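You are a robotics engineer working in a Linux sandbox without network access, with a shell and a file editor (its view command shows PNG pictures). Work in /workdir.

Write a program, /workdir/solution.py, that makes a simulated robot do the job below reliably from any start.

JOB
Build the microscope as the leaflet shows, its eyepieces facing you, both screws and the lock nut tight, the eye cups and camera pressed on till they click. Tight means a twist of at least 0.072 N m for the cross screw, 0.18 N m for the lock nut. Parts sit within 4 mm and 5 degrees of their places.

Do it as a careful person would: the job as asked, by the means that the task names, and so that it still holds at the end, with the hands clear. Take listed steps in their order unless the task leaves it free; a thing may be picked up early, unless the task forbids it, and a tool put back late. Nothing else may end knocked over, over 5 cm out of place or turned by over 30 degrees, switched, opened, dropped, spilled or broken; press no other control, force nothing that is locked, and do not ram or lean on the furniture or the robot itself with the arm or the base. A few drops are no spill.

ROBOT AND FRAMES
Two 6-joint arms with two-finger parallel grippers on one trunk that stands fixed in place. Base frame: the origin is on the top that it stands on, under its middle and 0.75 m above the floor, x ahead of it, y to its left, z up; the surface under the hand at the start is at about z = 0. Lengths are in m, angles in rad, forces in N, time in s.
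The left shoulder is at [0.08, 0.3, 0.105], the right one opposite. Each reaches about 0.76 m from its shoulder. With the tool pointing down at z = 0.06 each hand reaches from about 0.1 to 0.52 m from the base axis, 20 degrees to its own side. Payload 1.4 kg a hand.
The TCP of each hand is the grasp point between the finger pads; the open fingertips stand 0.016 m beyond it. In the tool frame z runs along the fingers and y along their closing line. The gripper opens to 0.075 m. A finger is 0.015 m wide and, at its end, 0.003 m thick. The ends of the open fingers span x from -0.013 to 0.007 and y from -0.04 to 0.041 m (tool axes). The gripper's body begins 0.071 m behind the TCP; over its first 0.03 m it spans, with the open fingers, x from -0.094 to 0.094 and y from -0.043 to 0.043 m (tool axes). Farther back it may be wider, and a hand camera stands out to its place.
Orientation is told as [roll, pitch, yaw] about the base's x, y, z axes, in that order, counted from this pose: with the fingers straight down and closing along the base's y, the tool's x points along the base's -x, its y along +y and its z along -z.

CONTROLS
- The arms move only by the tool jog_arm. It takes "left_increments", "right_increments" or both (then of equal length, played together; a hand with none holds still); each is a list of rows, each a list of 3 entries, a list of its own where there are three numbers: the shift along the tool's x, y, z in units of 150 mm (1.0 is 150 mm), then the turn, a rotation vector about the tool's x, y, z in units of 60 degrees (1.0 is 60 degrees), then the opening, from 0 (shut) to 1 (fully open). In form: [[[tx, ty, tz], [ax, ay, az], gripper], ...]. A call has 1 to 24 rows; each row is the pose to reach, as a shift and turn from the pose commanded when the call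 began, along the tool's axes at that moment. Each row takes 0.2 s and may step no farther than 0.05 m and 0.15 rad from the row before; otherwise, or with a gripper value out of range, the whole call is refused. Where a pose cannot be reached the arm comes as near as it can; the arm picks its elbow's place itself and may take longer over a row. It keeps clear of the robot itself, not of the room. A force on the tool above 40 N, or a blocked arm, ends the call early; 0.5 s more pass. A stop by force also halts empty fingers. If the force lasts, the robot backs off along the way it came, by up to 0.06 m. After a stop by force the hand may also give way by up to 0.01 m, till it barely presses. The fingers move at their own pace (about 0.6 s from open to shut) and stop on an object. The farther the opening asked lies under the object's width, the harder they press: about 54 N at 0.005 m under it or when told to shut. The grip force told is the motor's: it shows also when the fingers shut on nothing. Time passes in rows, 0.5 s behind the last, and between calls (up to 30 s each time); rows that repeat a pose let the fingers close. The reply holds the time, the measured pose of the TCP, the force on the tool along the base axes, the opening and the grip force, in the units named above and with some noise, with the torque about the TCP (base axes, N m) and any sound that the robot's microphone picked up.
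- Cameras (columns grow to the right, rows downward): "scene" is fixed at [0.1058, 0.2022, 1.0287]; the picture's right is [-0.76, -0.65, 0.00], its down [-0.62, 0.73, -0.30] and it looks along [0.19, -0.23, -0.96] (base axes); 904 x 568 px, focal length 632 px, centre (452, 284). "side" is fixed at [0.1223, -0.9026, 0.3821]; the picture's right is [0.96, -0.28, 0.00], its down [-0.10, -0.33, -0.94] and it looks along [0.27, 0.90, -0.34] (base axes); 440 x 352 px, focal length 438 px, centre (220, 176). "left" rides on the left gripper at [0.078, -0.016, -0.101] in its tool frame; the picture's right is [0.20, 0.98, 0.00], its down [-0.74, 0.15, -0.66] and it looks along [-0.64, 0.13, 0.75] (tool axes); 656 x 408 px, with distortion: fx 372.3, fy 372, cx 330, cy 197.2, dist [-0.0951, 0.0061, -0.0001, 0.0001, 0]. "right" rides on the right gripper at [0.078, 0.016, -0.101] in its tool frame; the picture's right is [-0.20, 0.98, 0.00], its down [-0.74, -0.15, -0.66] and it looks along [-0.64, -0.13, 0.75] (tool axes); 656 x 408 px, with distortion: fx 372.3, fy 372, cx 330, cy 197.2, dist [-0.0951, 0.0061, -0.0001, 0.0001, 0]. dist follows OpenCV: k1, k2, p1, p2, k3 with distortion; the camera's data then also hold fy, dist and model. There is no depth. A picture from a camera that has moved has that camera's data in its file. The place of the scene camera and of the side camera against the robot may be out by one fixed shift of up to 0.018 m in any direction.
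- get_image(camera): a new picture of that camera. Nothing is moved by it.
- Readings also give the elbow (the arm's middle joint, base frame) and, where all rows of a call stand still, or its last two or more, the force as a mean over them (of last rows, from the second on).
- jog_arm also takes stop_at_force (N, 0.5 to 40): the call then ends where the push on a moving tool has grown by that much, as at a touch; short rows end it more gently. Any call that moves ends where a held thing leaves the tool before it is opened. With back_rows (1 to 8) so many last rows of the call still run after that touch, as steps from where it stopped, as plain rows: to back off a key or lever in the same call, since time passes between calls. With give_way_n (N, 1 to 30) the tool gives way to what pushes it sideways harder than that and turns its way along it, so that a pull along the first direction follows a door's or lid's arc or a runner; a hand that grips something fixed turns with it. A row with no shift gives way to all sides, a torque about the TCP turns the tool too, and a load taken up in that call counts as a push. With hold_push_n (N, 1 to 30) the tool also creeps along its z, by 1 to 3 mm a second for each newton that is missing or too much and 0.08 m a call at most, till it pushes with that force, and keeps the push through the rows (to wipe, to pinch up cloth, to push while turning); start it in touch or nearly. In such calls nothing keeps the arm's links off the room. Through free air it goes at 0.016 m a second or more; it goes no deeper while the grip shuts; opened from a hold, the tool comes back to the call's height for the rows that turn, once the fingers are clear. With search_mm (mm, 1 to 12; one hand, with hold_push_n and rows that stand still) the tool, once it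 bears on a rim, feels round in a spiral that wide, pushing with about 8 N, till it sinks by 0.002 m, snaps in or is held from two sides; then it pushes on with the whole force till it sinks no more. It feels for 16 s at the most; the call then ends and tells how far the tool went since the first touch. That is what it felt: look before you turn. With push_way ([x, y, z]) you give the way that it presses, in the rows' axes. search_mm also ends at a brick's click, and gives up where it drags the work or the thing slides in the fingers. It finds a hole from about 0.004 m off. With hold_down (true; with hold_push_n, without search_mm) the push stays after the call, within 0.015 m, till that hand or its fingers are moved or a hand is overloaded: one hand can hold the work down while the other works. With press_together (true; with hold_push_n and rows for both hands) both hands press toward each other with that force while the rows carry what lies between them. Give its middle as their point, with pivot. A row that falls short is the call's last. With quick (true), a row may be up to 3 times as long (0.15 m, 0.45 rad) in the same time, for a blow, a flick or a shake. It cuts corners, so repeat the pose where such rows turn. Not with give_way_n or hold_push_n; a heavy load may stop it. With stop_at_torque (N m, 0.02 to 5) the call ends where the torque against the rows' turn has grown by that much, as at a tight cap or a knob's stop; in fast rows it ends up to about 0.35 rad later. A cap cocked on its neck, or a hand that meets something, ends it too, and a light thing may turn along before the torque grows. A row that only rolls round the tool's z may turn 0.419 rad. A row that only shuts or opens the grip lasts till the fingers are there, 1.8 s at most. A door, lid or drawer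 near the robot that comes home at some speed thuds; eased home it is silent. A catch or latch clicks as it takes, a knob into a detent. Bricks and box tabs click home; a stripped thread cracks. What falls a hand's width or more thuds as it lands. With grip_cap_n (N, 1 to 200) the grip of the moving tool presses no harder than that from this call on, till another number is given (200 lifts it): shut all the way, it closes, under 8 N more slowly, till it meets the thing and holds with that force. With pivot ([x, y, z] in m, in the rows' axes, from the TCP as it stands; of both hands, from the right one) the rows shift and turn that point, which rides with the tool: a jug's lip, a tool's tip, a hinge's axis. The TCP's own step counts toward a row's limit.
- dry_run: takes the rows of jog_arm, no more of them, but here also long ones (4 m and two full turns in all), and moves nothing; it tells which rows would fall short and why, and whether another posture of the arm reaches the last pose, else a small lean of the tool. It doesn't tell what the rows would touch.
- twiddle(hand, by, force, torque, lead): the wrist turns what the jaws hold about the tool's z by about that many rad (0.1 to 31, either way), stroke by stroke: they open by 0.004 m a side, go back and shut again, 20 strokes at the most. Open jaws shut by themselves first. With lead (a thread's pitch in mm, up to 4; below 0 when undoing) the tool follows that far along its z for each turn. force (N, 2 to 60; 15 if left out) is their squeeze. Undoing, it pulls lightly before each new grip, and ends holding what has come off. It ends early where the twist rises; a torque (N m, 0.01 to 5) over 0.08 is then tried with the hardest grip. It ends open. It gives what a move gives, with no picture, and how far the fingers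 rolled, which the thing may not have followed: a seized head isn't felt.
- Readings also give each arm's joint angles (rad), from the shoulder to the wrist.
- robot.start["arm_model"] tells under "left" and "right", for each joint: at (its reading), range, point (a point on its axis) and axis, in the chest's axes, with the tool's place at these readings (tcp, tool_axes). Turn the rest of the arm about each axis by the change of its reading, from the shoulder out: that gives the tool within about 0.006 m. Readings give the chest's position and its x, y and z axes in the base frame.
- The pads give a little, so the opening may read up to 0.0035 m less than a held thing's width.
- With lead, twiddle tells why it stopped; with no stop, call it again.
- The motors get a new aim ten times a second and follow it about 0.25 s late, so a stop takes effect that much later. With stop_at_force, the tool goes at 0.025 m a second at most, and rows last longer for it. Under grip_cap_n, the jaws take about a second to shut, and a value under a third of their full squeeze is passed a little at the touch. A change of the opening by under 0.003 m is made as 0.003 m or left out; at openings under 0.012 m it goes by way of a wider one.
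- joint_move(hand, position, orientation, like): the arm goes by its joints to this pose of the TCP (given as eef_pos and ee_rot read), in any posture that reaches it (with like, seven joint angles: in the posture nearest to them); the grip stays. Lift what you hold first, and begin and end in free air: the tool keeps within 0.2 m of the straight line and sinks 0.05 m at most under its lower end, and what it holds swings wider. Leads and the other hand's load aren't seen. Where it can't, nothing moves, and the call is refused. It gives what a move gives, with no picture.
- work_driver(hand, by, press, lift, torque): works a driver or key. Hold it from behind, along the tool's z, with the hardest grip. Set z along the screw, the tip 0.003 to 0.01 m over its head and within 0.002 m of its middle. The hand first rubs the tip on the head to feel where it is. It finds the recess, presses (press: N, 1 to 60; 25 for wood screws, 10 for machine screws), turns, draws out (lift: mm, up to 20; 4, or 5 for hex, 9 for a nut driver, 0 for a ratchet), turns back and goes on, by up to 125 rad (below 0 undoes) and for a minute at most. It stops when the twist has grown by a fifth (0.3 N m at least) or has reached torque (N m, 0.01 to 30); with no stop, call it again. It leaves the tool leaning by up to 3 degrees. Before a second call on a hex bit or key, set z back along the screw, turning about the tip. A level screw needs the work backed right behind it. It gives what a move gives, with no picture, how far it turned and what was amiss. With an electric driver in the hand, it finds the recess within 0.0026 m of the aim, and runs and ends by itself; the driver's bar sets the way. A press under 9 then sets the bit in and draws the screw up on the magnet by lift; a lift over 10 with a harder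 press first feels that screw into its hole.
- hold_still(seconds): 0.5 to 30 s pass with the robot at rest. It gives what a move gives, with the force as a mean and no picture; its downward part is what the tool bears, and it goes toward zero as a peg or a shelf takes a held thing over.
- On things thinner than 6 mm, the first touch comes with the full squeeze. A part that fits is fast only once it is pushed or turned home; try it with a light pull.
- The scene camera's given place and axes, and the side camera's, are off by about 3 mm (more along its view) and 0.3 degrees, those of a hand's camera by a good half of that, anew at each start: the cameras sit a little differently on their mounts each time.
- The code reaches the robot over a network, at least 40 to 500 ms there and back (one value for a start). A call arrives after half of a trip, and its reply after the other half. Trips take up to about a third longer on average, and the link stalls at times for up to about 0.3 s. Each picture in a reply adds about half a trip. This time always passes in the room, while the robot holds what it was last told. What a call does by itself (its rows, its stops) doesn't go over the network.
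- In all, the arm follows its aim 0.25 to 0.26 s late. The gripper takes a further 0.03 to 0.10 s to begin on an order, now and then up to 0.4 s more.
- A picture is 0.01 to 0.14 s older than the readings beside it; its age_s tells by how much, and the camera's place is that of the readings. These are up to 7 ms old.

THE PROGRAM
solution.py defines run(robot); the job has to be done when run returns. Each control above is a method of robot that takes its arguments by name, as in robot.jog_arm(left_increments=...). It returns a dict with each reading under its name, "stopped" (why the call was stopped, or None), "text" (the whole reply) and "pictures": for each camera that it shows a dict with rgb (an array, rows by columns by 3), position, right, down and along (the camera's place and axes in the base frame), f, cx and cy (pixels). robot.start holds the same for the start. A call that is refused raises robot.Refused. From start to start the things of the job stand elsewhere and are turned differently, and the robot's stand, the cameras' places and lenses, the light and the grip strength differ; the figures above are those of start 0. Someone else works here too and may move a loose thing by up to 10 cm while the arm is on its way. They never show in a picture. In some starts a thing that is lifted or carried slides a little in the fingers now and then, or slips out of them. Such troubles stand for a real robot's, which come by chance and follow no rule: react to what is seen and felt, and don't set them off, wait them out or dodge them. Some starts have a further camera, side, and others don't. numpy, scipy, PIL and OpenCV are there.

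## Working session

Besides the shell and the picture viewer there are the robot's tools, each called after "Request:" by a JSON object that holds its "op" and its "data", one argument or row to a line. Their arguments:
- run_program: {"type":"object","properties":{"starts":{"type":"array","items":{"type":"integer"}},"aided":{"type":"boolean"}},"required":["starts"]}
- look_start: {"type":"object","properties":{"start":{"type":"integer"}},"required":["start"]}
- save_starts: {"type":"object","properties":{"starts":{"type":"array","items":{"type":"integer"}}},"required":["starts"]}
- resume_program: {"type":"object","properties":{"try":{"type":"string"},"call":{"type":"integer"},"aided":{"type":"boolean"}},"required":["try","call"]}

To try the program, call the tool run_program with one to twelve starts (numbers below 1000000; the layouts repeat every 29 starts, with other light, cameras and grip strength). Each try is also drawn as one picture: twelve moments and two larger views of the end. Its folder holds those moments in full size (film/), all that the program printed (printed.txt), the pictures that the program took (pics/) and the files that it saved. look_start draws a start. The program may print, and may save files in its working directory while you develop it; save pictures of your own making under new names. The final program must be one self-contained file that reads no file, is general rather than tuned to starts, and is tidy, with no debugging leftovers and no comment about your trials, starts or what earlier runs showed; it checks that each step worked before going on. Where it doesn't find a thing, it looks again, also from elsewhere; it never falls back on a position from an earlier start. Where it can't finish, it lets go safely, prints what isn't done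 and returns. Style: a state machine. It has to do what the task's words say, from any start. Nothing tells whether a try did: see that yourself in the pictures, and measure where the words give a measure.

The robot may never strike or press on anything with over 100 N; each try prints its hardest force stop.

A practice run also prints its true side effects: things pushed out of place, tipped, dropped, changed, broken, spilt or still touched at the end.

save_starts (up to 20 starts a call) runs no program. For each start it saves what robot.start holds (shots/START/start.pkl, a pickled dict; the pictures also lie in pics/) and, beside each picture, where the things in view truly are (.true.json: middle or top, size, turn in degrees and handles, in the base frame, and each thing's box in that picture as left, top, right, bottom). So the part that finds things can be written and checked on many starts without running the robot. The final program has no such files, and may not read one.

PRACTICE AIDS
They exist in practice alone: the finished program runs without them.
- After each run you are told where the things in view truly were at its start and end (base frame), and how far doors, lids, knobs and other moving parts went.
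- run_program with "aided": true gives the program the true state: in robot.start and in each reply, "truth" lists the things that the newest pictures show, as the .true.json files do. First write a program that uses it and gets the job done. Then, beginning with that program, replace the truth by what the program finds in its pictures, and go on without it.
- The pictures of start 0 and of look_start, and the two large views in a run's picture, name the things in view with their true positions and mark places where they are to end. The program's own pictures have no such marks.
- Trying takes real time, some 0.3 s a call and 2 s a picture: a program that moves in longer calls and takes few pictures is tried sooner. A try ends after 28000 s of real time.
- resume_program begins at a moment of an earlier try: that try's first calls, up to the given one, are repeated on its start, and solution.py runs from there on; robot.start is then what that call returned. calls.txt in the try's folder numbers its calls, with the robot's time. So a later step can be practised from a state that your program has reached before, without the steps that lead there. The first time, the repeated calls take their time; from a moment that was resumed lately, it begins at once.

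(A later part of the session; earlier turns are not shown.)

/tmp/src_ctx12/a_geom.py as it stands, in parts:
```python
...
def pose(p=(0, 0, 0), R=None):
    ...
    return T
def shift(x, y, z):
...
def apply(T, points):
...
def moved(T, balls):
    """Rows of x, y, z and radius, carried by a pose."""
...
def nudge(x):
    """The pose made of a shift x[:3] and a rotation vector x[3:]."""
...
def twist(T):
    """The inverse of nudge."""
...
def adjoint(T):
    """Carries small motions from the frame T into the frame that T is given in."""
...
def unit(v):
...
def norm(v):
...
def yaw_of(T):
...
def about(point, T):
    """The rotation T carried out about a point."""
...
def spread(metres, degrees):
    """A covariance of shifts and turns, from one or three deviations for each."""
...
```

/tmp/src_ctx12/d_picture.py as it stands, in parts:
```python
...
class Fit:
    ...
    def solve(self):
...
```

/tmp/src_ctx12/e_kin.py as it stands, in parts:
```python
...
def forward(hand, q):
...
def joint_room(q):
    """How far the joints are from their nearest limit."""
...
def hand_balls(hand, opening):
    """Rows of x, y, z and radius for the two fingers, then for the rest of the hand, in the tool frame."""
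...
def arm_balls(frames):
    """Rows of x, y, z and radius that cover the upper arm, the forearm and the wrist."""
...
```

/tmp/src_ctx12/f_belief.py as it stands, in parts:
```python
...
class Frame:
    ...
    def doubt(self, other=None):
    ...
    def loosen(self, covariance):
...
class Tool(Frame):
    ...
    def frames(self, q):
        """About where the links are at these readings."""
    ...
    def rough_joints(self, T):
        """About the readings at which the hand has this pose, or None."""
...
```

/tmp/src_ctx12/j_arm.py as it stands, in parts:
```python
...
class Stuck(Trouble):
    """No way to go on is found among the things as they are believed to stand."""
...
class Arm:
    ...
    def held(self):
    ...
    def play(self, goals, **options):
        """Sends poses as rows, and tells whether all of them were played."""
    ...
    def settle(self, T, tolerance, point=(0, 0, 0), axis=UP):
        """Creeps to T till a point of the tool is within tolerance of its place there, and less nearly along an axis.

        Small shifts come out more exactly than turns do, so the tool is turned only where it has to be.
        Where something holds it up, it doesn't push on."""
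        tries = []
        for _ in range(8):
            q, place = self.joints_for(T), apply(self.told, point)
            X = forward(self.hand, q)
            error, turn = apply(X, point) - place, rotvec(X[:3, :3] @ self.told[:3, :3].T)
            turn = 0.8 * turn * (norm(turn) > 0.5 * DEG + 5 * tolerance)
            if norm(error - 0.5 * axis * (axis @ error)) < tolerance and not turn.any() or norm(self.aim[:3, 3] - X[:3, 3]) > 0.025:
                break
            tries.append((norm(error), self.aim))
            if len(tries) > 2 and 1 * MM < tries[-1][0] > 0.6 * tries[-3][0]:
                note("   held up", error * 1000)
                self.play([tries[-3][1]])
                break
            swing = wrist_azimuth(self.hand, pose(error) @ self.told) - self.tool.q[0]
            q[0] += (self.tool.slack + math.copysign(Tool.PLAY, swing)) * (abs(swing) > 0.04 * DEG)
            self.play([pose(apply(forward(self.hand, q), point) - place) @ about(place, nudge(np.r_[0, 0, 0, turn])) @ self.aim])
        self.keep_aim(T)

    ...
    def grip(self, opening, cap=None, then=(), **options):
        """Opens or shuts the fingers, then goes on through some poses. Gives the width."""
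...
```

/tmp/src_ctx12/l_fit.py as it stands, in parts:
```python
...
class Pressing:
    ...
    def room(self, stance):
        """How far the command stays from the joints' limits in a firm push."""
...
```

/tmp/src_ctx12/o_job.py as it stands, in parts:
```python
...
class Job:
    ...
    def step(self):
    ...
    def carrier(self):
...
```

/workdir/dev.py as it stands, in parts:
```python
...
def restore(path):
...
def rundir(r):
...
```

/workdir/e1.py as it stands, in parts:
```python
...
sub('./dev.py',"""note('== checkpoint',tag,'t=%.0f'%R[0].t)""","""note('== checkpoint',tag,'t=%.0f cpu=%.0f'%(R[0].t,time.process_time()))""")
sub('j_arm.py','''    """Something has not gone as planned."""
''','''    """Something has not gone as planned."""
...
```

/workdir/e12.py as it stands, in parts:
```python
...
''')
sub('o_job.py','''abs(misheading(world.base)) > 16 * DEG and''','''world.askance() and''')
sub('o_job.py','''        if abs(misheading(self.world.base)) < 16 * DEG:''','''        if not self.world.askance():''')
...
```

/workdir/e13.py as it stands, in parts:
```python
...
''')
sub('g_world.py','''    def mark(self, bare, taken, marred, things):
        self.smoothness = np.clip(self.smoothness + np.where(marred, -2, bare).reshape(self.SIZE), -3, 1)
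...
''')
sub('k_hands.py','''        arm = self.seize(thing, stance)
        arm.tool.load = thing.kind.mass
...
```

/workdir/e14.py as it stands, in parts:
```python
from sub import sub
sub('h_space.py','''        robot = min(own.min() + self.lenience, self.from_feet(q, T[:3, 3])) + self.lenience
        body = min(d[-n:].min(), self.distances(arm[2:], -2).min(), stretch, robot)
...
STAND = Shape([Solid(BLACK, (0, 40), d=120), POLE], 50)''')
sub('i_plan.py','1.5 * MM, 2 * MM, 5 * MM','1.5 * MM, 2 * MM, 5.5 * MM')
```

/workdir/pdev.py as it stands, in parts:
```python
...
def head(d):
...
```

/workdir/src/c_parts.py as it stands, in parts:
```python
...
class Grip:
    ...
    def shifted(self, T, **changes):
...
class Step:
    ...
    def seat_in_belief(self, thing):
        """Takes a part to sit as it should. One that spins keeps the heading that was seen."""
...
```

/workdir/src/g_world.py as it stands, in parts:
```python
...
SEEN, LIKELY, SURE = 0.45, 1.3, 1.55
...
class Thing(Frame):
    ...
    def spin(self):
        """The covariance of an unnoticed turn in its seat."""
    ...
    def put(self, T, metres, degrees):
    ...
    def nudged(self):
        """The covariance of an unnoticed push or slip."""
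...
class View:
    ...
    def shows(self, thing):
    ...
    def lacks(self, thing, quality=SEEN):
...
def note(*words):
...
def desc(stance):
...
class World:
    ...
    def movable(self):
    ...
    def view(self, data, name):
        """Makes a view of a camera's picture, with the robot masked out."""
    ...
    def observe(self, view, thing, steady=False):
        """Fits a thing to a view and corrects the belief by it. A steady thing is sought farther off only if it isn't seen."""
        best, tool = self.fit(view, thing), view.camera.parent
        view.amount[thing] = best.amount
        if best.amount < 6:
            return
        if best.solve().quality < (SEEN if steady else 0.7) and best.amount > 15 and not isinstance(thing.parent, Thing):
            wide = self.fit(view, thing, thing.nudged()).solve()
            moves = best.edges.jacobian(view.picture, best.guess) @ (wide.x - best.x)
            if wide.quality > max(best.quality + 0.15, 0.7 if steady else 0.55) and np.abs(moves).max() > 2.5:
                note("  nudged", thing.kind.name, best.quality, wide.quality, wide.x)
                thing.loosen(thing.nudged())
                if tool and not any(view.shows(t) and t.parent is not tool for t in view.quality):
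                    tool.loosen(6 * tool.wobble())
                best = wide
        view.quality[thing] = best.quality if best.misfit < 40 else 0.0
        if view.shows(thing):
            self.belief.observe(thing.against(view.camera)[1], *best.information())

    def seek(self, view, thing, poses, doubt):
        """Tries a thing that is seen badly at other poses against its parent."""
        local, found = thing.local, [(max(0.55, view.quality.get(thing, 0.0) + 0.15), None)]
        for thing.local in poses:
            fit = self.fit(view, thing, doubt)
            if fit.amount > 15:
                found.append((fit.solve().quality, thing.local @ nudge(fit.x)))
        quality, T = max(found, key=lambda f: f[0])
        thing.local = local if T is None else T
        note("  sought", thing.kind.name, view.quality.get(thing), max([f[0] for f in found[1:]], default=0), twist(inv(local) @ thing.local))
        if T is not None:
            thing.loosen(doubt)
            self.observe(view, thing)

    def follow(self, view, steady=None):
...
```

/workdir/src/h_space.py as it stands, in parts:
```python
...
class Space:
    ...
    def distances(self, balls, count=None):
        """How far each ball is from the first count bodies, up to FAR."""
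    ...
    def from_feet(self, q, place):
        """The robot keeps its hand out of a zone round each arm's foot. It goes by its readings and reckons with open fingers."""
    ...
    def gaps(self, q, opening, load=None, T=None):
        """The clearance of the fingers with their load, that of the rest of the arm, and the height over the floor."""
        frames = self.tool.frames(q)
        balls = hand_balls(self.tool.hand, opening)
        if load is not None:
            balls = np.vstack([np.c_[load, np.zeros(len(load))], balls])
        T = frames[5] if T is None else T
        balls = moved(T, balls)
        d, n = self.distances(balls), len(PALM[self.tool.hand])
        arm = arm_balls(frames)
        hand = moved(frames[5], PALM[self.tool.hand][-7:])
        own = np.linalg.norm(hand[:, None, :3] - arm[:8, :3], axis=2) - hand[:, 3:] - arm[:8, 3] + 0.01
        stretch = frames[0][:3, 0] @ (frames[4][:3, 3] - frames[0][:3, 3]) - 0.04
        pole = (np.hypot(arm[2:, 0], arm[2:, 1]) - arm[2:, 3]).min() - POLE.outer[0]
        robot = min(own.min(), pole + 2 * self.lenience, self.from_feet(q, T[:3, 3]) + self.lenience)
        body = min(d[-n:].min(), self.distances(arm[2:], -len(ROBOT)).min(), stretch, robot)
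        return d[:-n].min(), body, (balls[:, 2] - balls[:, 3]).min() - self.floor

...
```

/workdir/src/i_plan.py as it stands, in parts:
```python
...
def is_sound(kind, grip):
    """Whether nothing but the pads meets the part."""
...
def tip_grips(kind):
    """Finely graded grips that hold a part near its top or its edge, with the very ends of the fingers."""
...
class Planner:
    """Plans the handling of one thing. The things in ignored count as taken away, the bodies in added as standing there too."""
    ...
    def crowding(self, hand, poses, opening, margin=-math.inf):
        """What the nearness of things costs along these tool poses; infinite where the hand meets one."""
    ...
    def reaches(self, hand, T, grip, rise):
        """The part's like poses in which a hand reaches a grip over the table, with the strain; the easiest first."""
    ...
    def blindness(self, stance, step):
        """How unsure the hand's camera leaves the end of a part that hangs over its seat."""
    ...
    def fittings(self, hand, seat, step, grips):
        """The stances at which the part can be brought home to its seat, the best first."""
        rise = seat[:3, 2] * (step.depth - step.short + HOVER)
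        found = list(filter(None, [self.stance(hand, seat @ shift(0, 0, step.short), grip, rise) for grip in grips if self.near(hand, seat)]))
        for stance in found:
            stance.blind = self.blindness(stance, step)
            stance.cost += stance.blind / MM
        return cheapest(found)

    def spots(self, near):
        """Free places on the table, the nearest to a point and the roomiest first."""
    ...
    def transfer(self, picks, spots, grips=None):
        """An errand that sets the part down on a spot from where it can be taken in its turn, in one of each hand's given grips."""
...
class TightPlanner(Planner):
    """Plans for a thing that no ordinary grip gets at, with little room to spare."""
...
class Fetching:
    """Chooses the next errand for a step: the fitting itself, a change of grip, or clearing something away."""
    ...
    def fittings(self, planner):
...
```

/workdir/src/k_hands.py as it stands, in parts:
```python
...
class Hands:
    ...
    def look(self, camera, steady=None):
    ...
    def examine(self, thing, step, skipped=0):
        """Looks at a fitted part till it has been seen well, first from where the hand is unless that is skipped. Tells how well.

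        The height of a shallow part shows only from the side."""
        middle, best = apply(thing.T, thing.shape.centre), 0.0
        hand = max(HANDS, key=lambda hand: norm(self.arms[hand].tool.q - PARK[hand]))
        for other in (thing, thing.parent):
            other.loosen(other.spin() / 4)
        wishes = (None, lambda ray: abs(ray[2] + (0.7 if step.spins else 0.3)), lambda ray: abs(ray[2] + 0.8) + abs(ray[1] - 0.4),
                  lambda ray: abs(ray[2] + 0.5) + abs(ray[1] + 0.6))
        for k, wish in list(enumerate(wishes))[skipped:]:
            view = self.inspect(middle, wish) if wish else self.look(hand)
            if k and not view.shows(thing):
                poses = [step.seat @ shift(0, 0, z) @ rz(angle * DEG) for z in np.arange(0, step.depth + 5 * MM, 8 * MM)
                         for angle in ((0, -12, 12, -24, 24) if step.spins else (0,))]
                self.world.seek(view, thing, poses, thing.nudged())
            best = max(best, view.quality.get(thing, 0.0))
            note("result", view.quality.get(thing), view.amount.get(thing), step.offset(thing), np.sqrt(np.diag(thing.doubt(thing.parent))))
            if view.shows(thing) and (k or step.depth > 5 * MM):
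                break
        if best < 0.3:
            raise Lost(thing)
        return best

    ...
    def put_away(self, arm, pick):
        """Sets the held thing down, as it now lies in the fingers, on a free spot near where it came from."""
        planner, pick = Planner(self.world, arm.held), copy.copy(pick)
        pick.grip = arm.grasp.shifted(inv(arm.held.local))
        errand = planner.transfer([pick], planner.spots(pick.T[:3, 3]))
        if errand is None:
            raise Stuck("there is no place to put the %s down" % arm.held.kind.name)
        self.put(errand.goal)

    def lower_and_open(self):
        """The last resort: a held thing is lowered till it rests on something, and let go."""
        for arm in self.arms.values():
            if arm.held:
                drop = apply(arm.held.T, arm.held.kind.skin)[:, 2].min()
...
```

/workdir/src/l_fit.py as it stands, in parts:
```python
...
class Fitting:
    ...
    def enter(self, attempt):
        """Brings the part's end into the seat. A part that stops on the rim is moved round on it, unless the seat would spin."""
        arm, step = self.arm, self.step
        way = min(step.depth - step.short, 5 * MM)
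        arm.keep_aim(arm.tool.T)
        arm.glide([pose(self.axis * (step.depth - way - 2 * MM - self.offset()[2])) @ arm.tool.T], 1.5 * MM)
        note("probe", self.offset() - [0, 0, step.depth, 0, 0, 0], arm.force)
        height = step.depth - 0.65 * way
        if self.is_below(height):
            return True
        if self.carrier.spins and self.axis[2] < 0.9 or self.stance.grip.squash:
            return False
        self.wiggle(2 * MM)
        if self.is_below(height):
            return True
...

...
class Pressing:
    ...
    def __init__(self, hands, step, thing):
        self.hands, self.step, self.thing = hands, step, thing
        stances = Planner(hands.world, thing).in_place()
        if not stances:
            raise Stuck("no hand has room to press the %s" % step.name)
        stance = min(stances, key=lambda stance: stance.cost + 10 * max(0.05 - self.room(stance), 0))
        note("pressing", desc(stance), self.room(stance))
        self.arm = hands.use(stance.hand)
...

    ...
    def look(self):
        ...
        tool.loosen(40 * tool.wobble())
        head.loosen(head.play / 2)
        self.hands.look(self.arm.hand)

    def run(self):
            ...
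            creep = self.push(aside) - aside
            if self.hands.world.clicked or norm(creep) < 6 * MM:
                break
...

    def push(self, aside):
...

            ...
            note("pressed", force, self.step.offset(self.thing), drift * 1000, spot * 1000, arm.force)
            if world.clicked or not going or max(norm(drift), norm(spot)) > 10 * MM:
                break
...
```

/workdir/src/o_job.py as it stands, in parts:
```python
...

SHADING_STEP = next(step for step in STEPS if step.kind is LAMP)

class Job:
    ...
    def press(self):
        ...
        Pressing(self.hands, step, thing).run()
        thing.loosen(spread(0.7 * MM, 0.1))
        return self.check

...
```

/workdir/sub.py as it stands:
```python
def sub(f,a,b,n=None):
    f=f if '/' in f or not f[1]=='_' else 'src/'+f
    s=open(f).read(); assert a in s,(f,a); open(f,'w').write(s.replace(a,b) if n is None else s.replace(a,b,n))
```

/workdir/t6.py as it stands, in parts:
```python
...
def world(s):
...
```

```bash
cd /workdir && python3 - <<'E'
from sub import sub
# A, B: world
sub('g_world.py','''        if best.solve().quality < (SEEN if steady else 0.7) and best.amount > 15 and not isinstance(thing.parent, Thing):''',
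'''        may_stray = best.amount > (60 if thing is self.base else 15) and not isinstance(thing.parent, Thing)
        if best.solve().quality < (SEEN if steady else 0.7) and may_stray:''')
sub('g_world.py','''        """Tries a thing that is seen badly at other poses against its parent."""
        local, found = thing.local, [(max(0.55, view.quality.get(thing, 0.0) + 0.15), None)]
        for thing.local in poses:
            fit = self.fit(view, thing, doubt)
            if fit.amount > 15:
                found.append((fit.solve().quality, thing.local @ nudge(fit.x)))
        quality, T = max(found, key=lambda f: f[0])
        thing.local = local if T is None else T
        note("  sought", thing.kind.name, view.quality.get(thing), max([f[0] for f in found[1:]], default=0), twist(inv(local) @ thing.local))
        if T is not None:
            thing.loosen(doubt)
            self.observe(view, thing)
''','''        """Tries a thing that is seen badly, together with what rides on it, at other poses against its parent."""
        local, group = thing.local, [thing] + [t for t in view.amount if t.parent is thing]
        carried = [adjoint(inv(t.T) @ thing.T) for t in group]
        share = (thing.doubt(thing.parent) + doubt) @ np.linalg.pinv(thing.doubt(view.camera) + doubt)
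        now = np.average([view.quality.get(t, 0.0) for t in group], weights=[view.amount.get(t, 0.0) + 1 for t in group])
        found = [(max(0.55, now + 0.15), None)]
        for thing.local in poses:
            fits = [self.fit(view, t, A @ doubt @ A.T) for t, A in zip(group, carried)]
            seen = [fit.solve() for fit in fits if fit.amount > 15]
            if seen:
                quality = np.average([fit.quality for fit in seen], weights=[fit.amount for fit in seen])
                found.append((quality, thing.local @ nudge(share @ fits[0].x) if fits[0] in seen else thing.local))
        quality, T = max(found, key=lambda f: f[0])
        thing.local = local if T is None else T
        note("  sought", thing.kind.name, now, max([f[0] for f in found[1:]], default=0), twist(inv(local) @ thing.local))
        if T is not None:
            thing.loosen(doubt)
            for t in group:
                self.observe(view, t)
''')
# examine
sub('k_hands.py','''            if k and not view.shows(thing):
                poses = [step.seat @ shift(0, 0, z) @ rz(angle * DEG) for z in np.arange(0, step.depth + 5 * MM, 8 * MM)
                         for angle in ((0, -12, 12, -24, 24) if step.spins else (0,))]
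                self.world.seek(view, thing, poses, thing.nudged())
''','''            if k and carrier.spins and not view.shows(thing) and not view.shows(carrier):
                self.world.seek(view, carrier, [carrier.local @ rz(angle * DEG) for angle in range(0, 360, 10)], carrier.spin())
            if k and not view.shows(thing):
                poses = [step.seat @ shift(0, 0, z) @ rz(angle * DEG) for z in np.arange(0, step.depth + 5 * MM, 8 * MM)
                         for angle in (range(0, 360 // thing.kind.folds, 12) if step.spins else (0,))]
                self.world.seek(view, thing, poses, thing.nudged())
''')
sub('k_hands.py','''        middle, best = apply(thing.T, thing.shape.centre), 0.0
''','''        middle, carrier, best = apply(thing.T, thing.shape.centre), thing.parent, 0.0
''')
sub('k_hands.py','''        for other in (thing, thing.parent):
            other''','''        for other in (thing, carrier):
            other''')
# put_away
sub('k_hands.py','''        """Sets the held thing down, as it now lies in the fingers, on a free spot near where it came from."""
        planner, pick = Planner(self.world, arm.held), copy.copy(pick)
        pick.grip = arm.grasp.shifted(inv(arm.held.local))
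        errand = planner.transfer([pick], planner.spots(pick.T[:3, 3]))
        if errand is None:
            raise Stuck("there is no place to put the %s down" % arm.held.kind.name)
        self.put(errand.goal)
''','''        """Sets the held thing down, as it now lies in the fingers, on a free spot near where it came from."""
        hold = copy.copy(pick)
        hold.grip = arm.grasp.shifted(inv(arm.held.local))
        for method, stance in ((Planner, hold), (TightPlanner, hold), (TightPlanner, pick)):
            planner = method(self.world, arm.held)
            errand = planner.transfer([stance], planner.spots(pick.T[:3, 3]))
            if errand:
                return self.put(errand.goal)
        if pick.T[2, 3] > 0.01:
            raise Stuck("there is no place to put the %s down" % arm.held.kind.name)
        return self.put(pick)
''')
# settle aborts at a stop
sub('j_arm.py','''            self.play([pose(apply(forward(self.hand, q), point) - place) @ about(place, nudge(np.r_[0, 0, 0, turn])) @ self.aim])
''','''            if not self.play([pose(apply(forward(self.hand, q), point) - place) @ about(place, nudge(np.r_[0, 0, 0, turn])) @ self.aim]):
                break
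''')
# fitting
sub('l_fit.py','''height = step.depth - 0.65 * way''','''height = step.depth - 0.55 * way''')
sub('i_plan.py','''            stance.blind = self.blindness(stance, step)
            stance.cost += stance.blind / MM
''','''            stance.blind = self.blindness(stance, step)
            sight = unit((stance.grip.T @ MOUNT[hand])[:3, 3] - UP * step.depth)
            stance.cost += stance.blind / MM + 3 * max(0.4 - sight[2], 0)
''')
# pressing
sub('l_fit.py','''        stance = min(stances, key=lambda stance: stance.cost + 10 * max(0.05 - self.room(stance), 0))
''','''        stance = min(stances, key=lambda s: s.cost + 10 * max(0.05 - self.room(s), 0) + 2 * abs((s.T @ s.grip.T)[:3, 2] @ thing.parent.T[:3, 0]))
''')
sub('l_fit.py','''        head.loosen(head.play / 2)
        self.hands.look(self.arm.hand)
''','''        head.loosen(head.play / 2)
        self.astray = self.hands.look(self.arm.hand).lacks(self.thing, 0.3)
''')
sub('l_fit.py','''        self.hands, self.step, self.thing = hands, step, thing
        stances''','''        self.hands, self.step, self.thing, self.astray = hands, step, thing, False
        stances''')
sub('l_fit.py','''            if self.hands.world.clicked or norm(creep) < 6 * MM:''','''            if self.hands.world.clicked or self.astray or norm(creep) < 6 * MM:''')
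sub('l_fit.py','''            if world.clicked or not going or max''','''            if world.clicked or self.astray or not going or max''')
sub('o_job.py','''        thing.loosen(spread(0.7 * MM, 0.1))
        return self.check''','''        HEAD_STEP.seat_in_belief(self.carrier)
        thing.loosen(spread(0.7 * MM, 0.1))
        return self.check''')
sub('o_job.py','''SHADING_STEP = next(step for step in STEPS if step.kind is LAMP)''','''SHADING_STEP, HEAD_STEP = (next(step for step in STEPS if step.kind is kind) for kind in (LAMP, HEAD))''')
E
cat > t76.py <<'E'
# fittings offered per step with the elevation of the camera: t76.py RUN n
from dev import *
import sys
job=restore(f'{rundir(sys.argv[1])}/ck/{sys.argv[2]}.pkl'); w=job.world
f=Fetching(w,job.step,job.carrier)
print(job.step.name,' | '.join(desc(s)+' e%.2f'%unit((s.grip.T@MOUNT[s.hand])[:3,3]-UP*job.step.depth)[2] for s in f.fittings(f.planners[0])[:int(sys.argv[3])]))
E
python3 t76.py 65_14 232 8; grep -h "errand.*True" runs/065_start{12,48,10}/log.txt | sed -E 's/^[0-9]+ errand //; s/ \[.*//' | awk '{for(i=1;i<=NF;i++) if($i=="True") k=i; printf "%s %s:", $1,$2; for(i=k+7;i<=NF;i++) printf " %s",$i; print ""}' | sort | awk -F: '{a[$1]=a[$1] ";" $2} END{for(k in a) print k a[k]}' | sed -E 's/ w[0-9]+//g' | sort | cut -c1-150
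```

```text
column r c1.3 l27 w20 h92^ z86 b0.4 e0.99 | r c1.4 l33 w20 h92^ z86 b0.4 e1.00 | r c2.0 l27 w20 h92^ z121 b0.4 e0.99 | r c2.0 l33 w20 h92^ z121 b0.5 e1.00 | r c2.0 l39 w20 h92^ z85 b0.5 e1.00 | r c2.0 l39 w20 h92^ z120 b0.5 e1.00 | r c2.1 l45 w20 h92^ z120 b0.5 e0.99 | r c2.2 l51 w20 h92^ z120 b0.6 e0.99
binocular head; r c1.5 l45 h-12 z31 b1.1; r c1.5 l45 h-9 z31 b1.1; r c1.5 l45 h2 z31 b1.1
camera camera; r c1.2 l51 h-12 z33 b0.8; r c1.3 l51 h-8 z33 b0.8; r c1.3 l51 h2 z33 b0.8
camera tube; r c1.4 l33 h-23 z27 b0.9; r c1.4 l39 h-12 z27 b0.9; r c1.4 l39 h-28 z27 b1.0; r c1.4 l39 h3 z27 b0.9
column column; r c1.1 l27 h-99^ z86 b0.4; r c1.2 l39 h-88^ z85 b0.4; r c1.4 l39 h77^ z85 b0.5
focus arm; r c1.5 l20 h-9 z30 b1.1; r c1.6 l20 h-13 z30 b1.1; r c1.6 l33 h2 z30 b1.2
left clip; r c1.3 l0 h-48 z20 b0.8; r c1.3 l10 h-130^ z20 b0.8; r c1.3 l20 h53^ z19 b0.6
left eye; r c1.1 l0 h-10 z19 b0.6; r c1.1 l0 h-10 z19 b0.6; r c1.1 l10 h-13 z19 b0.5; r c1.1 l10 h1 z19 b0.5
left eyepiece; r c1.1 l0 h-10 z40 b0.6; r c1.1 l10 h-7 z40 b0.6; r c1.1 l10 h-8 z40 b0.6
left screw; r c2.3 l51 h-43 z23 b1.3; r c2.4 l39 h-84^ z25 b1.6; r c2.5 l39 h-72^ z25 b1.6; r c2.5 l39 h-72^ z25 b1.6; r c2.5 l39 h-72^ z25 b1.6
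lock nut; r c1.5 l33 h-58^ z18 b0.8; r c1.5 l33 h-58^ z18 b0.8; r c1.5 l33 h-58^ z18 b0.8; r c1.6 l20 h-24 z19 b1.1; r c1.6 l27 h-27 z19 b1.1; r c1.6 
long spacer; r c1.6 l45 h-88^ z65 b0.8; r c3.7 l57 h-12 z62 b3.1; r c3.8 l57 h-9 z62 b3.1
right clip; r c1.4 l0 h-170 z20 b0.8; r c1.4 l10 h168^ z26 b0.6; r c1.6 l10 h59^ z26 b0.7
right eye; r c1.1 l20 h11^ z18 b0.4; r c1.4 l20 h-27 z18 b0.5; r c1.4 l20 h-39^ z18 b0.5
right eyepiece; r c1.1 l10 h0 z40 b0.5; r c1.2 l10 h-19 z40 b0.6; r c1.3 l20 h-15 z39 b0.7
right screw; r c2.3 l39 h51^ z25 b1.6; r c2.4 l51 h47 z23 b1.3; r c2.4 l51 h47 z23 b1.3; r c2.8 l39 h63^ z25 b1.6
ring lamp; r c2.6 l45 h-12 z19 b2.0; r c2.7 l45 h2 z19 b2.0; r c2.7 l45 h2 z19 b2.0; r c3.1 l39 h-9 z20 b2.0
short spacer; r c1.1 l33 h-87^ z21 b0.4; r c2.1 l20 h-9 z21 b1.2; r c2.1 l27 h-13 z21 b1.4
stage disc; r c1.1 l0 h-47 z18 b0.4; r c1.1 l0 h110 z18 b0.4; r c1.2 l0 h-142 z18 b0.5
zoom barrel; r c1.2 l20 h-24 z83 b0.7; r c1.3 l27 h-28 z83 b0.9; r c1.8 l27 h3 z83 b1.4
```

```bash
cd /workdir && cat > t77.py <<'E'
# best tight options with separate gaps: t77.py ckfile kindname
from dev import *
import sys
job=restore(sys.argv[1]); w=job.world
t=min((t for t in w.movable() if t.kind.name==sys.argv[2]),key=lambda t:min(norm(t.T[:2,3]-r[:2]) for r in ROOT.values()))
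print(t.T[:3,3].round(3),round(yaw_of(t.T)/DEG))
P=TightPlanner(w,t,w.movable()); out=[]
for hand in HANDS:
  for grip in tip_grips(t.kind):
    for strain,X in P.reaches(hand,t.T,grip,t.rise):
        T=X@grip.T; sp=P.spaces[hand]; q=sp.tool.rough_joints(T); op=grip.width+7*MM
        f,b,_=sp.gaps(q,op,T=T); fr=sp.tool.frames(q); arm=arm_balls(fr); H=moved(fr[5],PALM[hand][-7:])
        own=(np.linalg.norm(H[:,None,:3]-arm[:8,:3],axis=2)-H[:,3:]-arm[:8,3]+0.01).min()
        d=sp.distances(moved(T,hand_balls(hand,op)))
        out.append((min(f-t.kind.gap,b-1.5*MM),hand,grip.lean,round(math.degrees(math.atan2(T[1,2],T[0,2]))),round(T[2,0],2),'finger %.1f body %.1f own %.1f zone %.1f palm %.1f'%(f*1e3,b*1e3,own*1e3,sp.from_feet(q,T[:3,3])*1e3,d[-len(PALM[hand]):].min()*1e3),is_sound(t.kind,grip),(inv(X)@T@np.r_[grip.spot,1])[:3].round(3)))
out.sort(key=lambda o:-o[0]); seen=set()
for o in out:
    k=o[1:4]+(o[4]>0,)
    if k not in seen and o[6]: seen.add(k); print('%.1f'%(o[0]*1e3),*o[1:])
    if len(seen)>7: break
E
python3 t77.py off/ck/14.pkl camera
```

```text
[ 0.06 -0.16 -0.  ] -174
-2.1 right 10 -84 0.17 finger 28.5 body -0.6 own -0.6 zone 6.2 palm 10.8 True [-0.   -0.    0.04]
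-3.2 right 0 -84 0.05 finger 30.0 body -1.7 own -1.7 zone 17.5 palm 3.3 True [0.   0.01 0.04]
-5.0 right 20 -84 0.29 finger 17.9 body -3.5 own 0.3 zone -5.4 palm 15.6 True [-0.    0.01  0.04]
-6.6 left 39 -174 -0.66 finger 13.4 body -5.1 own 66.3 zone -10.6 palm 26.3 True [-0.01 -0.    0.04]
-6.7 left 45 -174 -0.68 finger 13.2 body -5.2 own 65.2 zone -10.7 palm 27.5 True [-0.01 -0.    0.04]
-6.7 left 27 -174 -0.5 finger 14.2 body -5.2 own 70.1 zone -10.7 palm 21.8 True [-0.01 -0.    0.04]
-6.7 left 33 -174 -0.57 finger 13.8 body -5.2 own 68.7 zone -10.7 palm 23.3 True [-0.01  0.    0.04]
-7.0 left 51 -174 -0.8 finger 15.4 body -5.5 own 63.2 zone -11.0 palm 25.4 True [ 0.01 -0.    0.04]
```

```bash
cd /workdir && sed -i "s/own=(np.linalg.norm(H\[:,None,:3\]-arm\[:8,:3\],axis=2)-H\[:,3:\]-arm\[:8,3\]+0.01).min()/O=(np.linalg.norm(H[:,None,:3]-arm[:8,:3],axis=2)-H[:,3:]-arm[:8,3]+0.01); own=O.min()/; s/is_sound(t.kind,grip),(inv(X).*round(3)))/is_sound(t.kind,grip),(O.min(0)*1e3).round()[:5],q.round(1)))/; s/>7: break/>2: break/" t77.py; python3 t77.py off/ck/14.pkl camera;  grep -E "errand.*camera|TROUBLE.*camera|grip camera|would meet" runs/065_start14/log.txt | cut -c1-140 | head -8; n=$(grep -E "errand.*camera" runs/065_start14/log.txt | head -1 | cut -d' ' -f1); python3 t75.py 65_14 $n | cut -c1-200
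```

```text
[ 0.06 -0.16 -0.  ] -174
-2.1 right 10 -84 0.17 finger 28.5 body -0.6 own -0.6 zone 6.2 palm 10.8 True [ -1.  14.  54. 101. 151.] [ 1.5 -0.1  2.3  1.2 -0.  -0.1]
-3.2 right 0 -84 0.05 finger 30.0 body -1.7 own -1.7 zone 17.5 palm 3.3 True [ -2.  22.  65. 113. 163.] [ 1.5 -0.2  2.3  1.1 -0.  -0.1]
-5.0 right 20 -84 0.29 finger 17.9 body -3.5 own 0.3 zone -5.4 palm 15.6 True [  0.   8.  46.  92. 142.] [ 1.6 -0.   2.3  1.3 -0.  -0.1]
202 errand staging camera ('camera', 'r c1.6 l10 w40 h-84^ z49', 'r c0.4 l10 w40 h-120^ z49', array([ 0.1 , -0.11]))
205    ! right hand out of reach, approached as far as the arm can: row 3 (row 3: the arm would meet the robot's body; short by 0.005 m and 
207    ! right hand out of reach, approached as far as the arm can: row 1 (row 1: the arm would meet the robot's body; short by 0.006 m and 
208    ! right hand out of reach, approached as far as the arm can: row 1 (row 1: the arm would meet the robot's body; short by 0.005 m and 
210 TROUBLE the hand does not come to the camera
210 errand staging camera None
r c1.6 l10 w40 h-84^ z49 [ 0.06 -0.16 -0.  ] [-0.01  0.12  0.99] 0.04
0.014 [ 1.55 -0.2   2.29  1.25 -0.03 -0.09] foot 12.6 [-0.01  0.07  0.17  0.02] zone 26.8 own -10.1 -5 0 [-0.01  0.07  0.18  0.02] [-0.01  0.01  0.16  0.06] low 46.3
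0.006 [ 1.55 -0.19  2.32  1.22 -0.03 -0.09] foot 6.2 [-0.01  0.07  0.17  0.02] zone 25.8 own -13.8 -5 0 [-0.01  0.07  0.17  0.02] [-0.01  0.01  0.16  0.06] low 38.4
0 [ 1.55 -0.19  2.34  1.19 -0.03 -0.09] foot 2.4 [-0.01  0.07  0.16  0.02] zone 25.1 own -16.1 -5 0 [-0.01  0.07  0.17  0.02] [-0.01  0.01  0.16  0.06] low 32.4
```

```bash
cd /workdir && python3 - <<'E'
from sub import sub
sub('h_space.py','''min(own.min(), pole + 2''','''min(own.min() + self.lenience / 2, pole + 2''')
E
(python3 t50.py 63_34 59_14 -v > oa.txt 2>&1 & python3 t50.py 63_45 59_10 > ob.txt 2>&1 ; wait); grep -E "layout|clip|staging|TROUBLE" oa.txt ob.txt | cut -c1-170; grep -E "^21[0-7] " runs/065_start29/log.txt | grep -v == | cut -c1-150; python3 t75.py 65_29 210 | cut -c1-100
```

```text
oa.txt:63_34 layout 5 built 19 errands 26 missing [] cpu 49 ['turn right 44', 'turn right 44', 'turn right 116']
oa.txt:     errand left clip eyepiece False r c0.4 l20 w28 h-165^ z40 r c0.4 l20 w28 h-120^ z40 [0.17 -0.085]
oa.txt:     errand left clip stage clip False l c2.9 l39 w8 h-147^ z17 l c3.0 l39 w8 h-120^ z17 [0.128 0.0629]
oa.txt:     errand left clip stage clip True r c0.6 l10 w12 h-120^ z20 r c1.4 l10 w12 h53^ z20 b0.7 [0.395 -0.338]
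oa.txt:     errand right clip lock nut False r c0.5 l10 w32 h135^ z20 r c0.5 l10 w32 h120^ z20 [0.15 -0.45]
oa.txt:     errand right clip zoom barrel False r c0.4 l0 w58 h-12 z84 r c0.4 l0 w58 h0 z84 [0.2 -0.2]
oa.txt:     errand right clip stage clip False r c2.6 l39 w8 h146^ z17 r c2.7 l39 w8 h-120^ z17 [0.223 -0.337]
oa.txt:     errand right clip stage clip True r c0.7 l10 w12 h60^ z20 r c1.3 l10 w12 h109^ z20 b0.8 [0.381 -0.429]
oa.txt:     straighten left clip [0.0 0.0 0.0|0.0 0.0 0.0] False
oa.txt:59_14 layout 14 built 18 errands 25 missing [] cpu 74 ['turn left 84', 'turn right 48', 'turn right 116']
oa.txt:     errand left clip stage clip True r c0.8 l0 w12 h-89 z26 r c1.6 l0 w12 h113 z26 b0.7 [0.316 -0.03]
oa.txt:     errand right clip stage clip False r c2.7 l27 w8 h152^ z18 r c2.6 l27 w8 h-90^ z18 [0.145 -0.154]
oa.txt:     errand right clip stage clip True r c0.6 l0 w12 h0 z20 r c1.3 l0 w12 h113 z20 b0.8 [0.32 -0.122]
oa.txt:     errand staging camera None
oa.txt:     errand staging camera None
oa.txt:     straighten left clip [0.0 0.0 0.0|0.0 0.0 0.0] False
oa.txt:     errand staging camera None
oa.txt:     TROUBLE there is no way to get at the camera
oa.txt:     TROUBLE there is no way to get at the camera
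oa.txt:     TROUBLE there is no way to get at the camera
ob.txt:63_45 layout 16 built 19 errands 26 missing [] cpu 50 ['turn left 72', 'turn right 72', 'turn right 116']
ob.txt:59_10 layout 10 built 19 errands 24 missing [] cpu 41 ['turn right 28', 'turn right 32', 'turn right 116']
ob.txt:     errand staging short spacer ('short spacer', 'l c0.9 l51 w36 h-53 z24', 'l c0.8 l51 w36 h-30 z24', array([ 0.47, -0.2 ]))
ob.txt:     errand staging camera tube ('camera tube', 'r c0.7 l27 w30 h-160^ z41', 'r c0.4 l27 w30 h-160^ z41', array([ 0.22, -0.22]))
210   look barre:159/0.86 colum:97/0.77
210 errand column column True r c0.8 l39 w20 h-29^ z85 r c1.3 l39 w20 h91^ z85 b0.5 [0.387 -0.0586]
215   nudged base 0.0181 0.8052 [-1.9 -5.9 -0.8|-0.1 0.1 0.7]
215   nudged short spacer 0.1371 0.7489 [-12.8 3.9 -4.7|-0.0 0.6 1.5]
215   look base:181/0.81 colum:82/0.44 space:68/0.75 barre:52/0.95 disc:43/0.75 clip:45/0.89
217   nudged column 0.6539 0.8936 [-1.3 1.9 0.0|-0.0 0.0 -1.1]
217   nudged long spacer 0.5782 0.8027 [0.2 0.5 -0.1|-0.0 0.0 3.8]
217   look base:255/0.90 lamp:307/0.62 colum:135/0.89 space:104/0.80 clip:57/0.83 disc:34/0.73
217 TROUBLE the right arm does not reach
217 errand column column True r c0.8 l51 w20 h-30^ z85 r c1.4 l51 w20 h91^ z85 b0.5 [0.387 -0.0587]
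r c0.8 l39 w20 h-29^ z85 [0.47 0.03 0.  ] [-0.55  0.31  0.78] 0.055
0.014 [ 0.96  0.94  0.82  1.29 -0.67 -1.74] foot 346.0 [0.28 0.35 0.1  0.01] zone 345.1 own 64.5 -7 
0.006 [ 0.95  0.94  0.85  1.25 -0.67 -1.75] foot 346.1 [0.28 0.35 0.1  0.01] zone 345.6 own 66.8 -7 
0 [ 0.94  0.94  0.87  1.23 -0.67 -1.76] foot 346.0 [0.28 0.35 0.1  0.01] zone 346.1 own 68.5 -7 7 [0
```

```bash
cd /workdir && python3 t77.py off/ck/14.pkl camera; python3 - <<'E'
from dev import *
job=restore('off/ck/14.pkl'); w=job.world
t=next(t for t in w.movable() if t.kind is CAMERA)
P=TightPlanner(w,t); T,rise=t.T,t.rise
opts=[(P.crowding(h,[X@g.T],g.width+7*MM),h,g,X) for h in HANDS for g in tip_grips(t.kind) for s,X in P.reaches(h,T,g,rise)]
opts=sorted([o for o in opts if o[0]<math.inf and is_sound(t.kind,o[2])],key=lambda o:o[0]); print(len(opts),len(P.all_picks))
for c,h,g,X in opts[:2]:
    sp=P.spaces[h]; tool=X@g.T
    for way in (-tool[:3,2],UP):
        print([tuple((np.array(sp.gaps(sp.tool.rough_joints(pose(way*d)@tool),g.width+7*MM,T=pose(way*d)@tool)[:2])*1e3).round(1).tolist())+(round(joint_room(sp.tool.rough_joints(pose(way*d)@tool)),2),) for d in (0,0.012,0.024,0.04,0.055)])
E
```

```text
[ 0.06 -0.16 -0.  ] -174
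-0.5 right 0 -84 0.05 finger 30.0 body 1.0 own -1.7 zone 17.5 palm 3.3 True [ -2.  22.  65. 113. 163.] [ 1.5 -0.2  2.3  1.1 -0.  -0.1]
-1.5 right 10 -84 0.17 finger 26.9 body -0.0 own -1.7 zone 5.8 palm 9.2 True [ -2.  15.  55. 103. 153.] [ 1.5 -0.1  2.3  1.2 -0.  -0.1]
-5.0 right 20 -84 0.29 finger 17.9 body -3.5 own 0.3 zone -5.4 palm 15.6 True [  0.   8.  46.  92. 142.] [ 1.6 -0.   2.3  1.3 -0.  -0.1]
0 0
```

```bash
cd /workdir && python3 - <<'E'
from sub import sub
sub('h_space.py','''min(own.min() + self.lenience / 2, pole + 2 * self.lenience, self.from_feet(q, T[:3, 3]) + self.lenience)''','''min(own.min(), pole + self.lenience, self.from_feet(q, T[:3, 3])) + self.lenience''')
E
(python3 t50.py 59_14 > oa.txt 2>&1 & python3 t50.py 63_29 > ob.txt 2>&1 ; wait); cat oa.txt ob.txt | cut -c1-170; python3 build.py; cat rs.sh; ./rs.sh - 0 99; cat solution.py
```

```text
59_14 layout 14 built 19 errands 25 missing [] cpu 50 ['turn left 84', 'turn right 48', 'turn right 116']
     errand staging camera ('camera', 'r c1.4 l0 w40 h-84^ z52', 'r c0.6 l0 w40 h120^ z52', array([ 0.21, -0.39]))
63_29 layout 0 built 19 errands 29 missing [] cpu 58 ['turn left 84', 'turn right 24', 'turn right 116']
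     errand staging camera ('camera', 'r c0.5 l33 w40 h-151^ z36', 'r c0.5 l33 w40 h-90^ z36', array([ 0.29, -0.26]))
3231 lines; used once: [] ; long lines: 2 ; notes: 0 0
unused in clear_points {'y'}
#!/bin/sh
# rs.sh TRY CALL UPTO [fixname]: write a solution.py that resumes the job (TRY - = fresh)
if [ "$1" = - ]; then R=None; else R="('$1',$2)"; fi
printf "import sys; sys.path.insert(0,'/workdir')\nfrom fixes import *\ndef run(robot): go(robot,$R,$3,${4:-None})\n" > /workdir/solution.py
import sys; sys.path.insert(0,'/workdir')
from fixes import *
def run(robot): go(robot,None,99,None)
```

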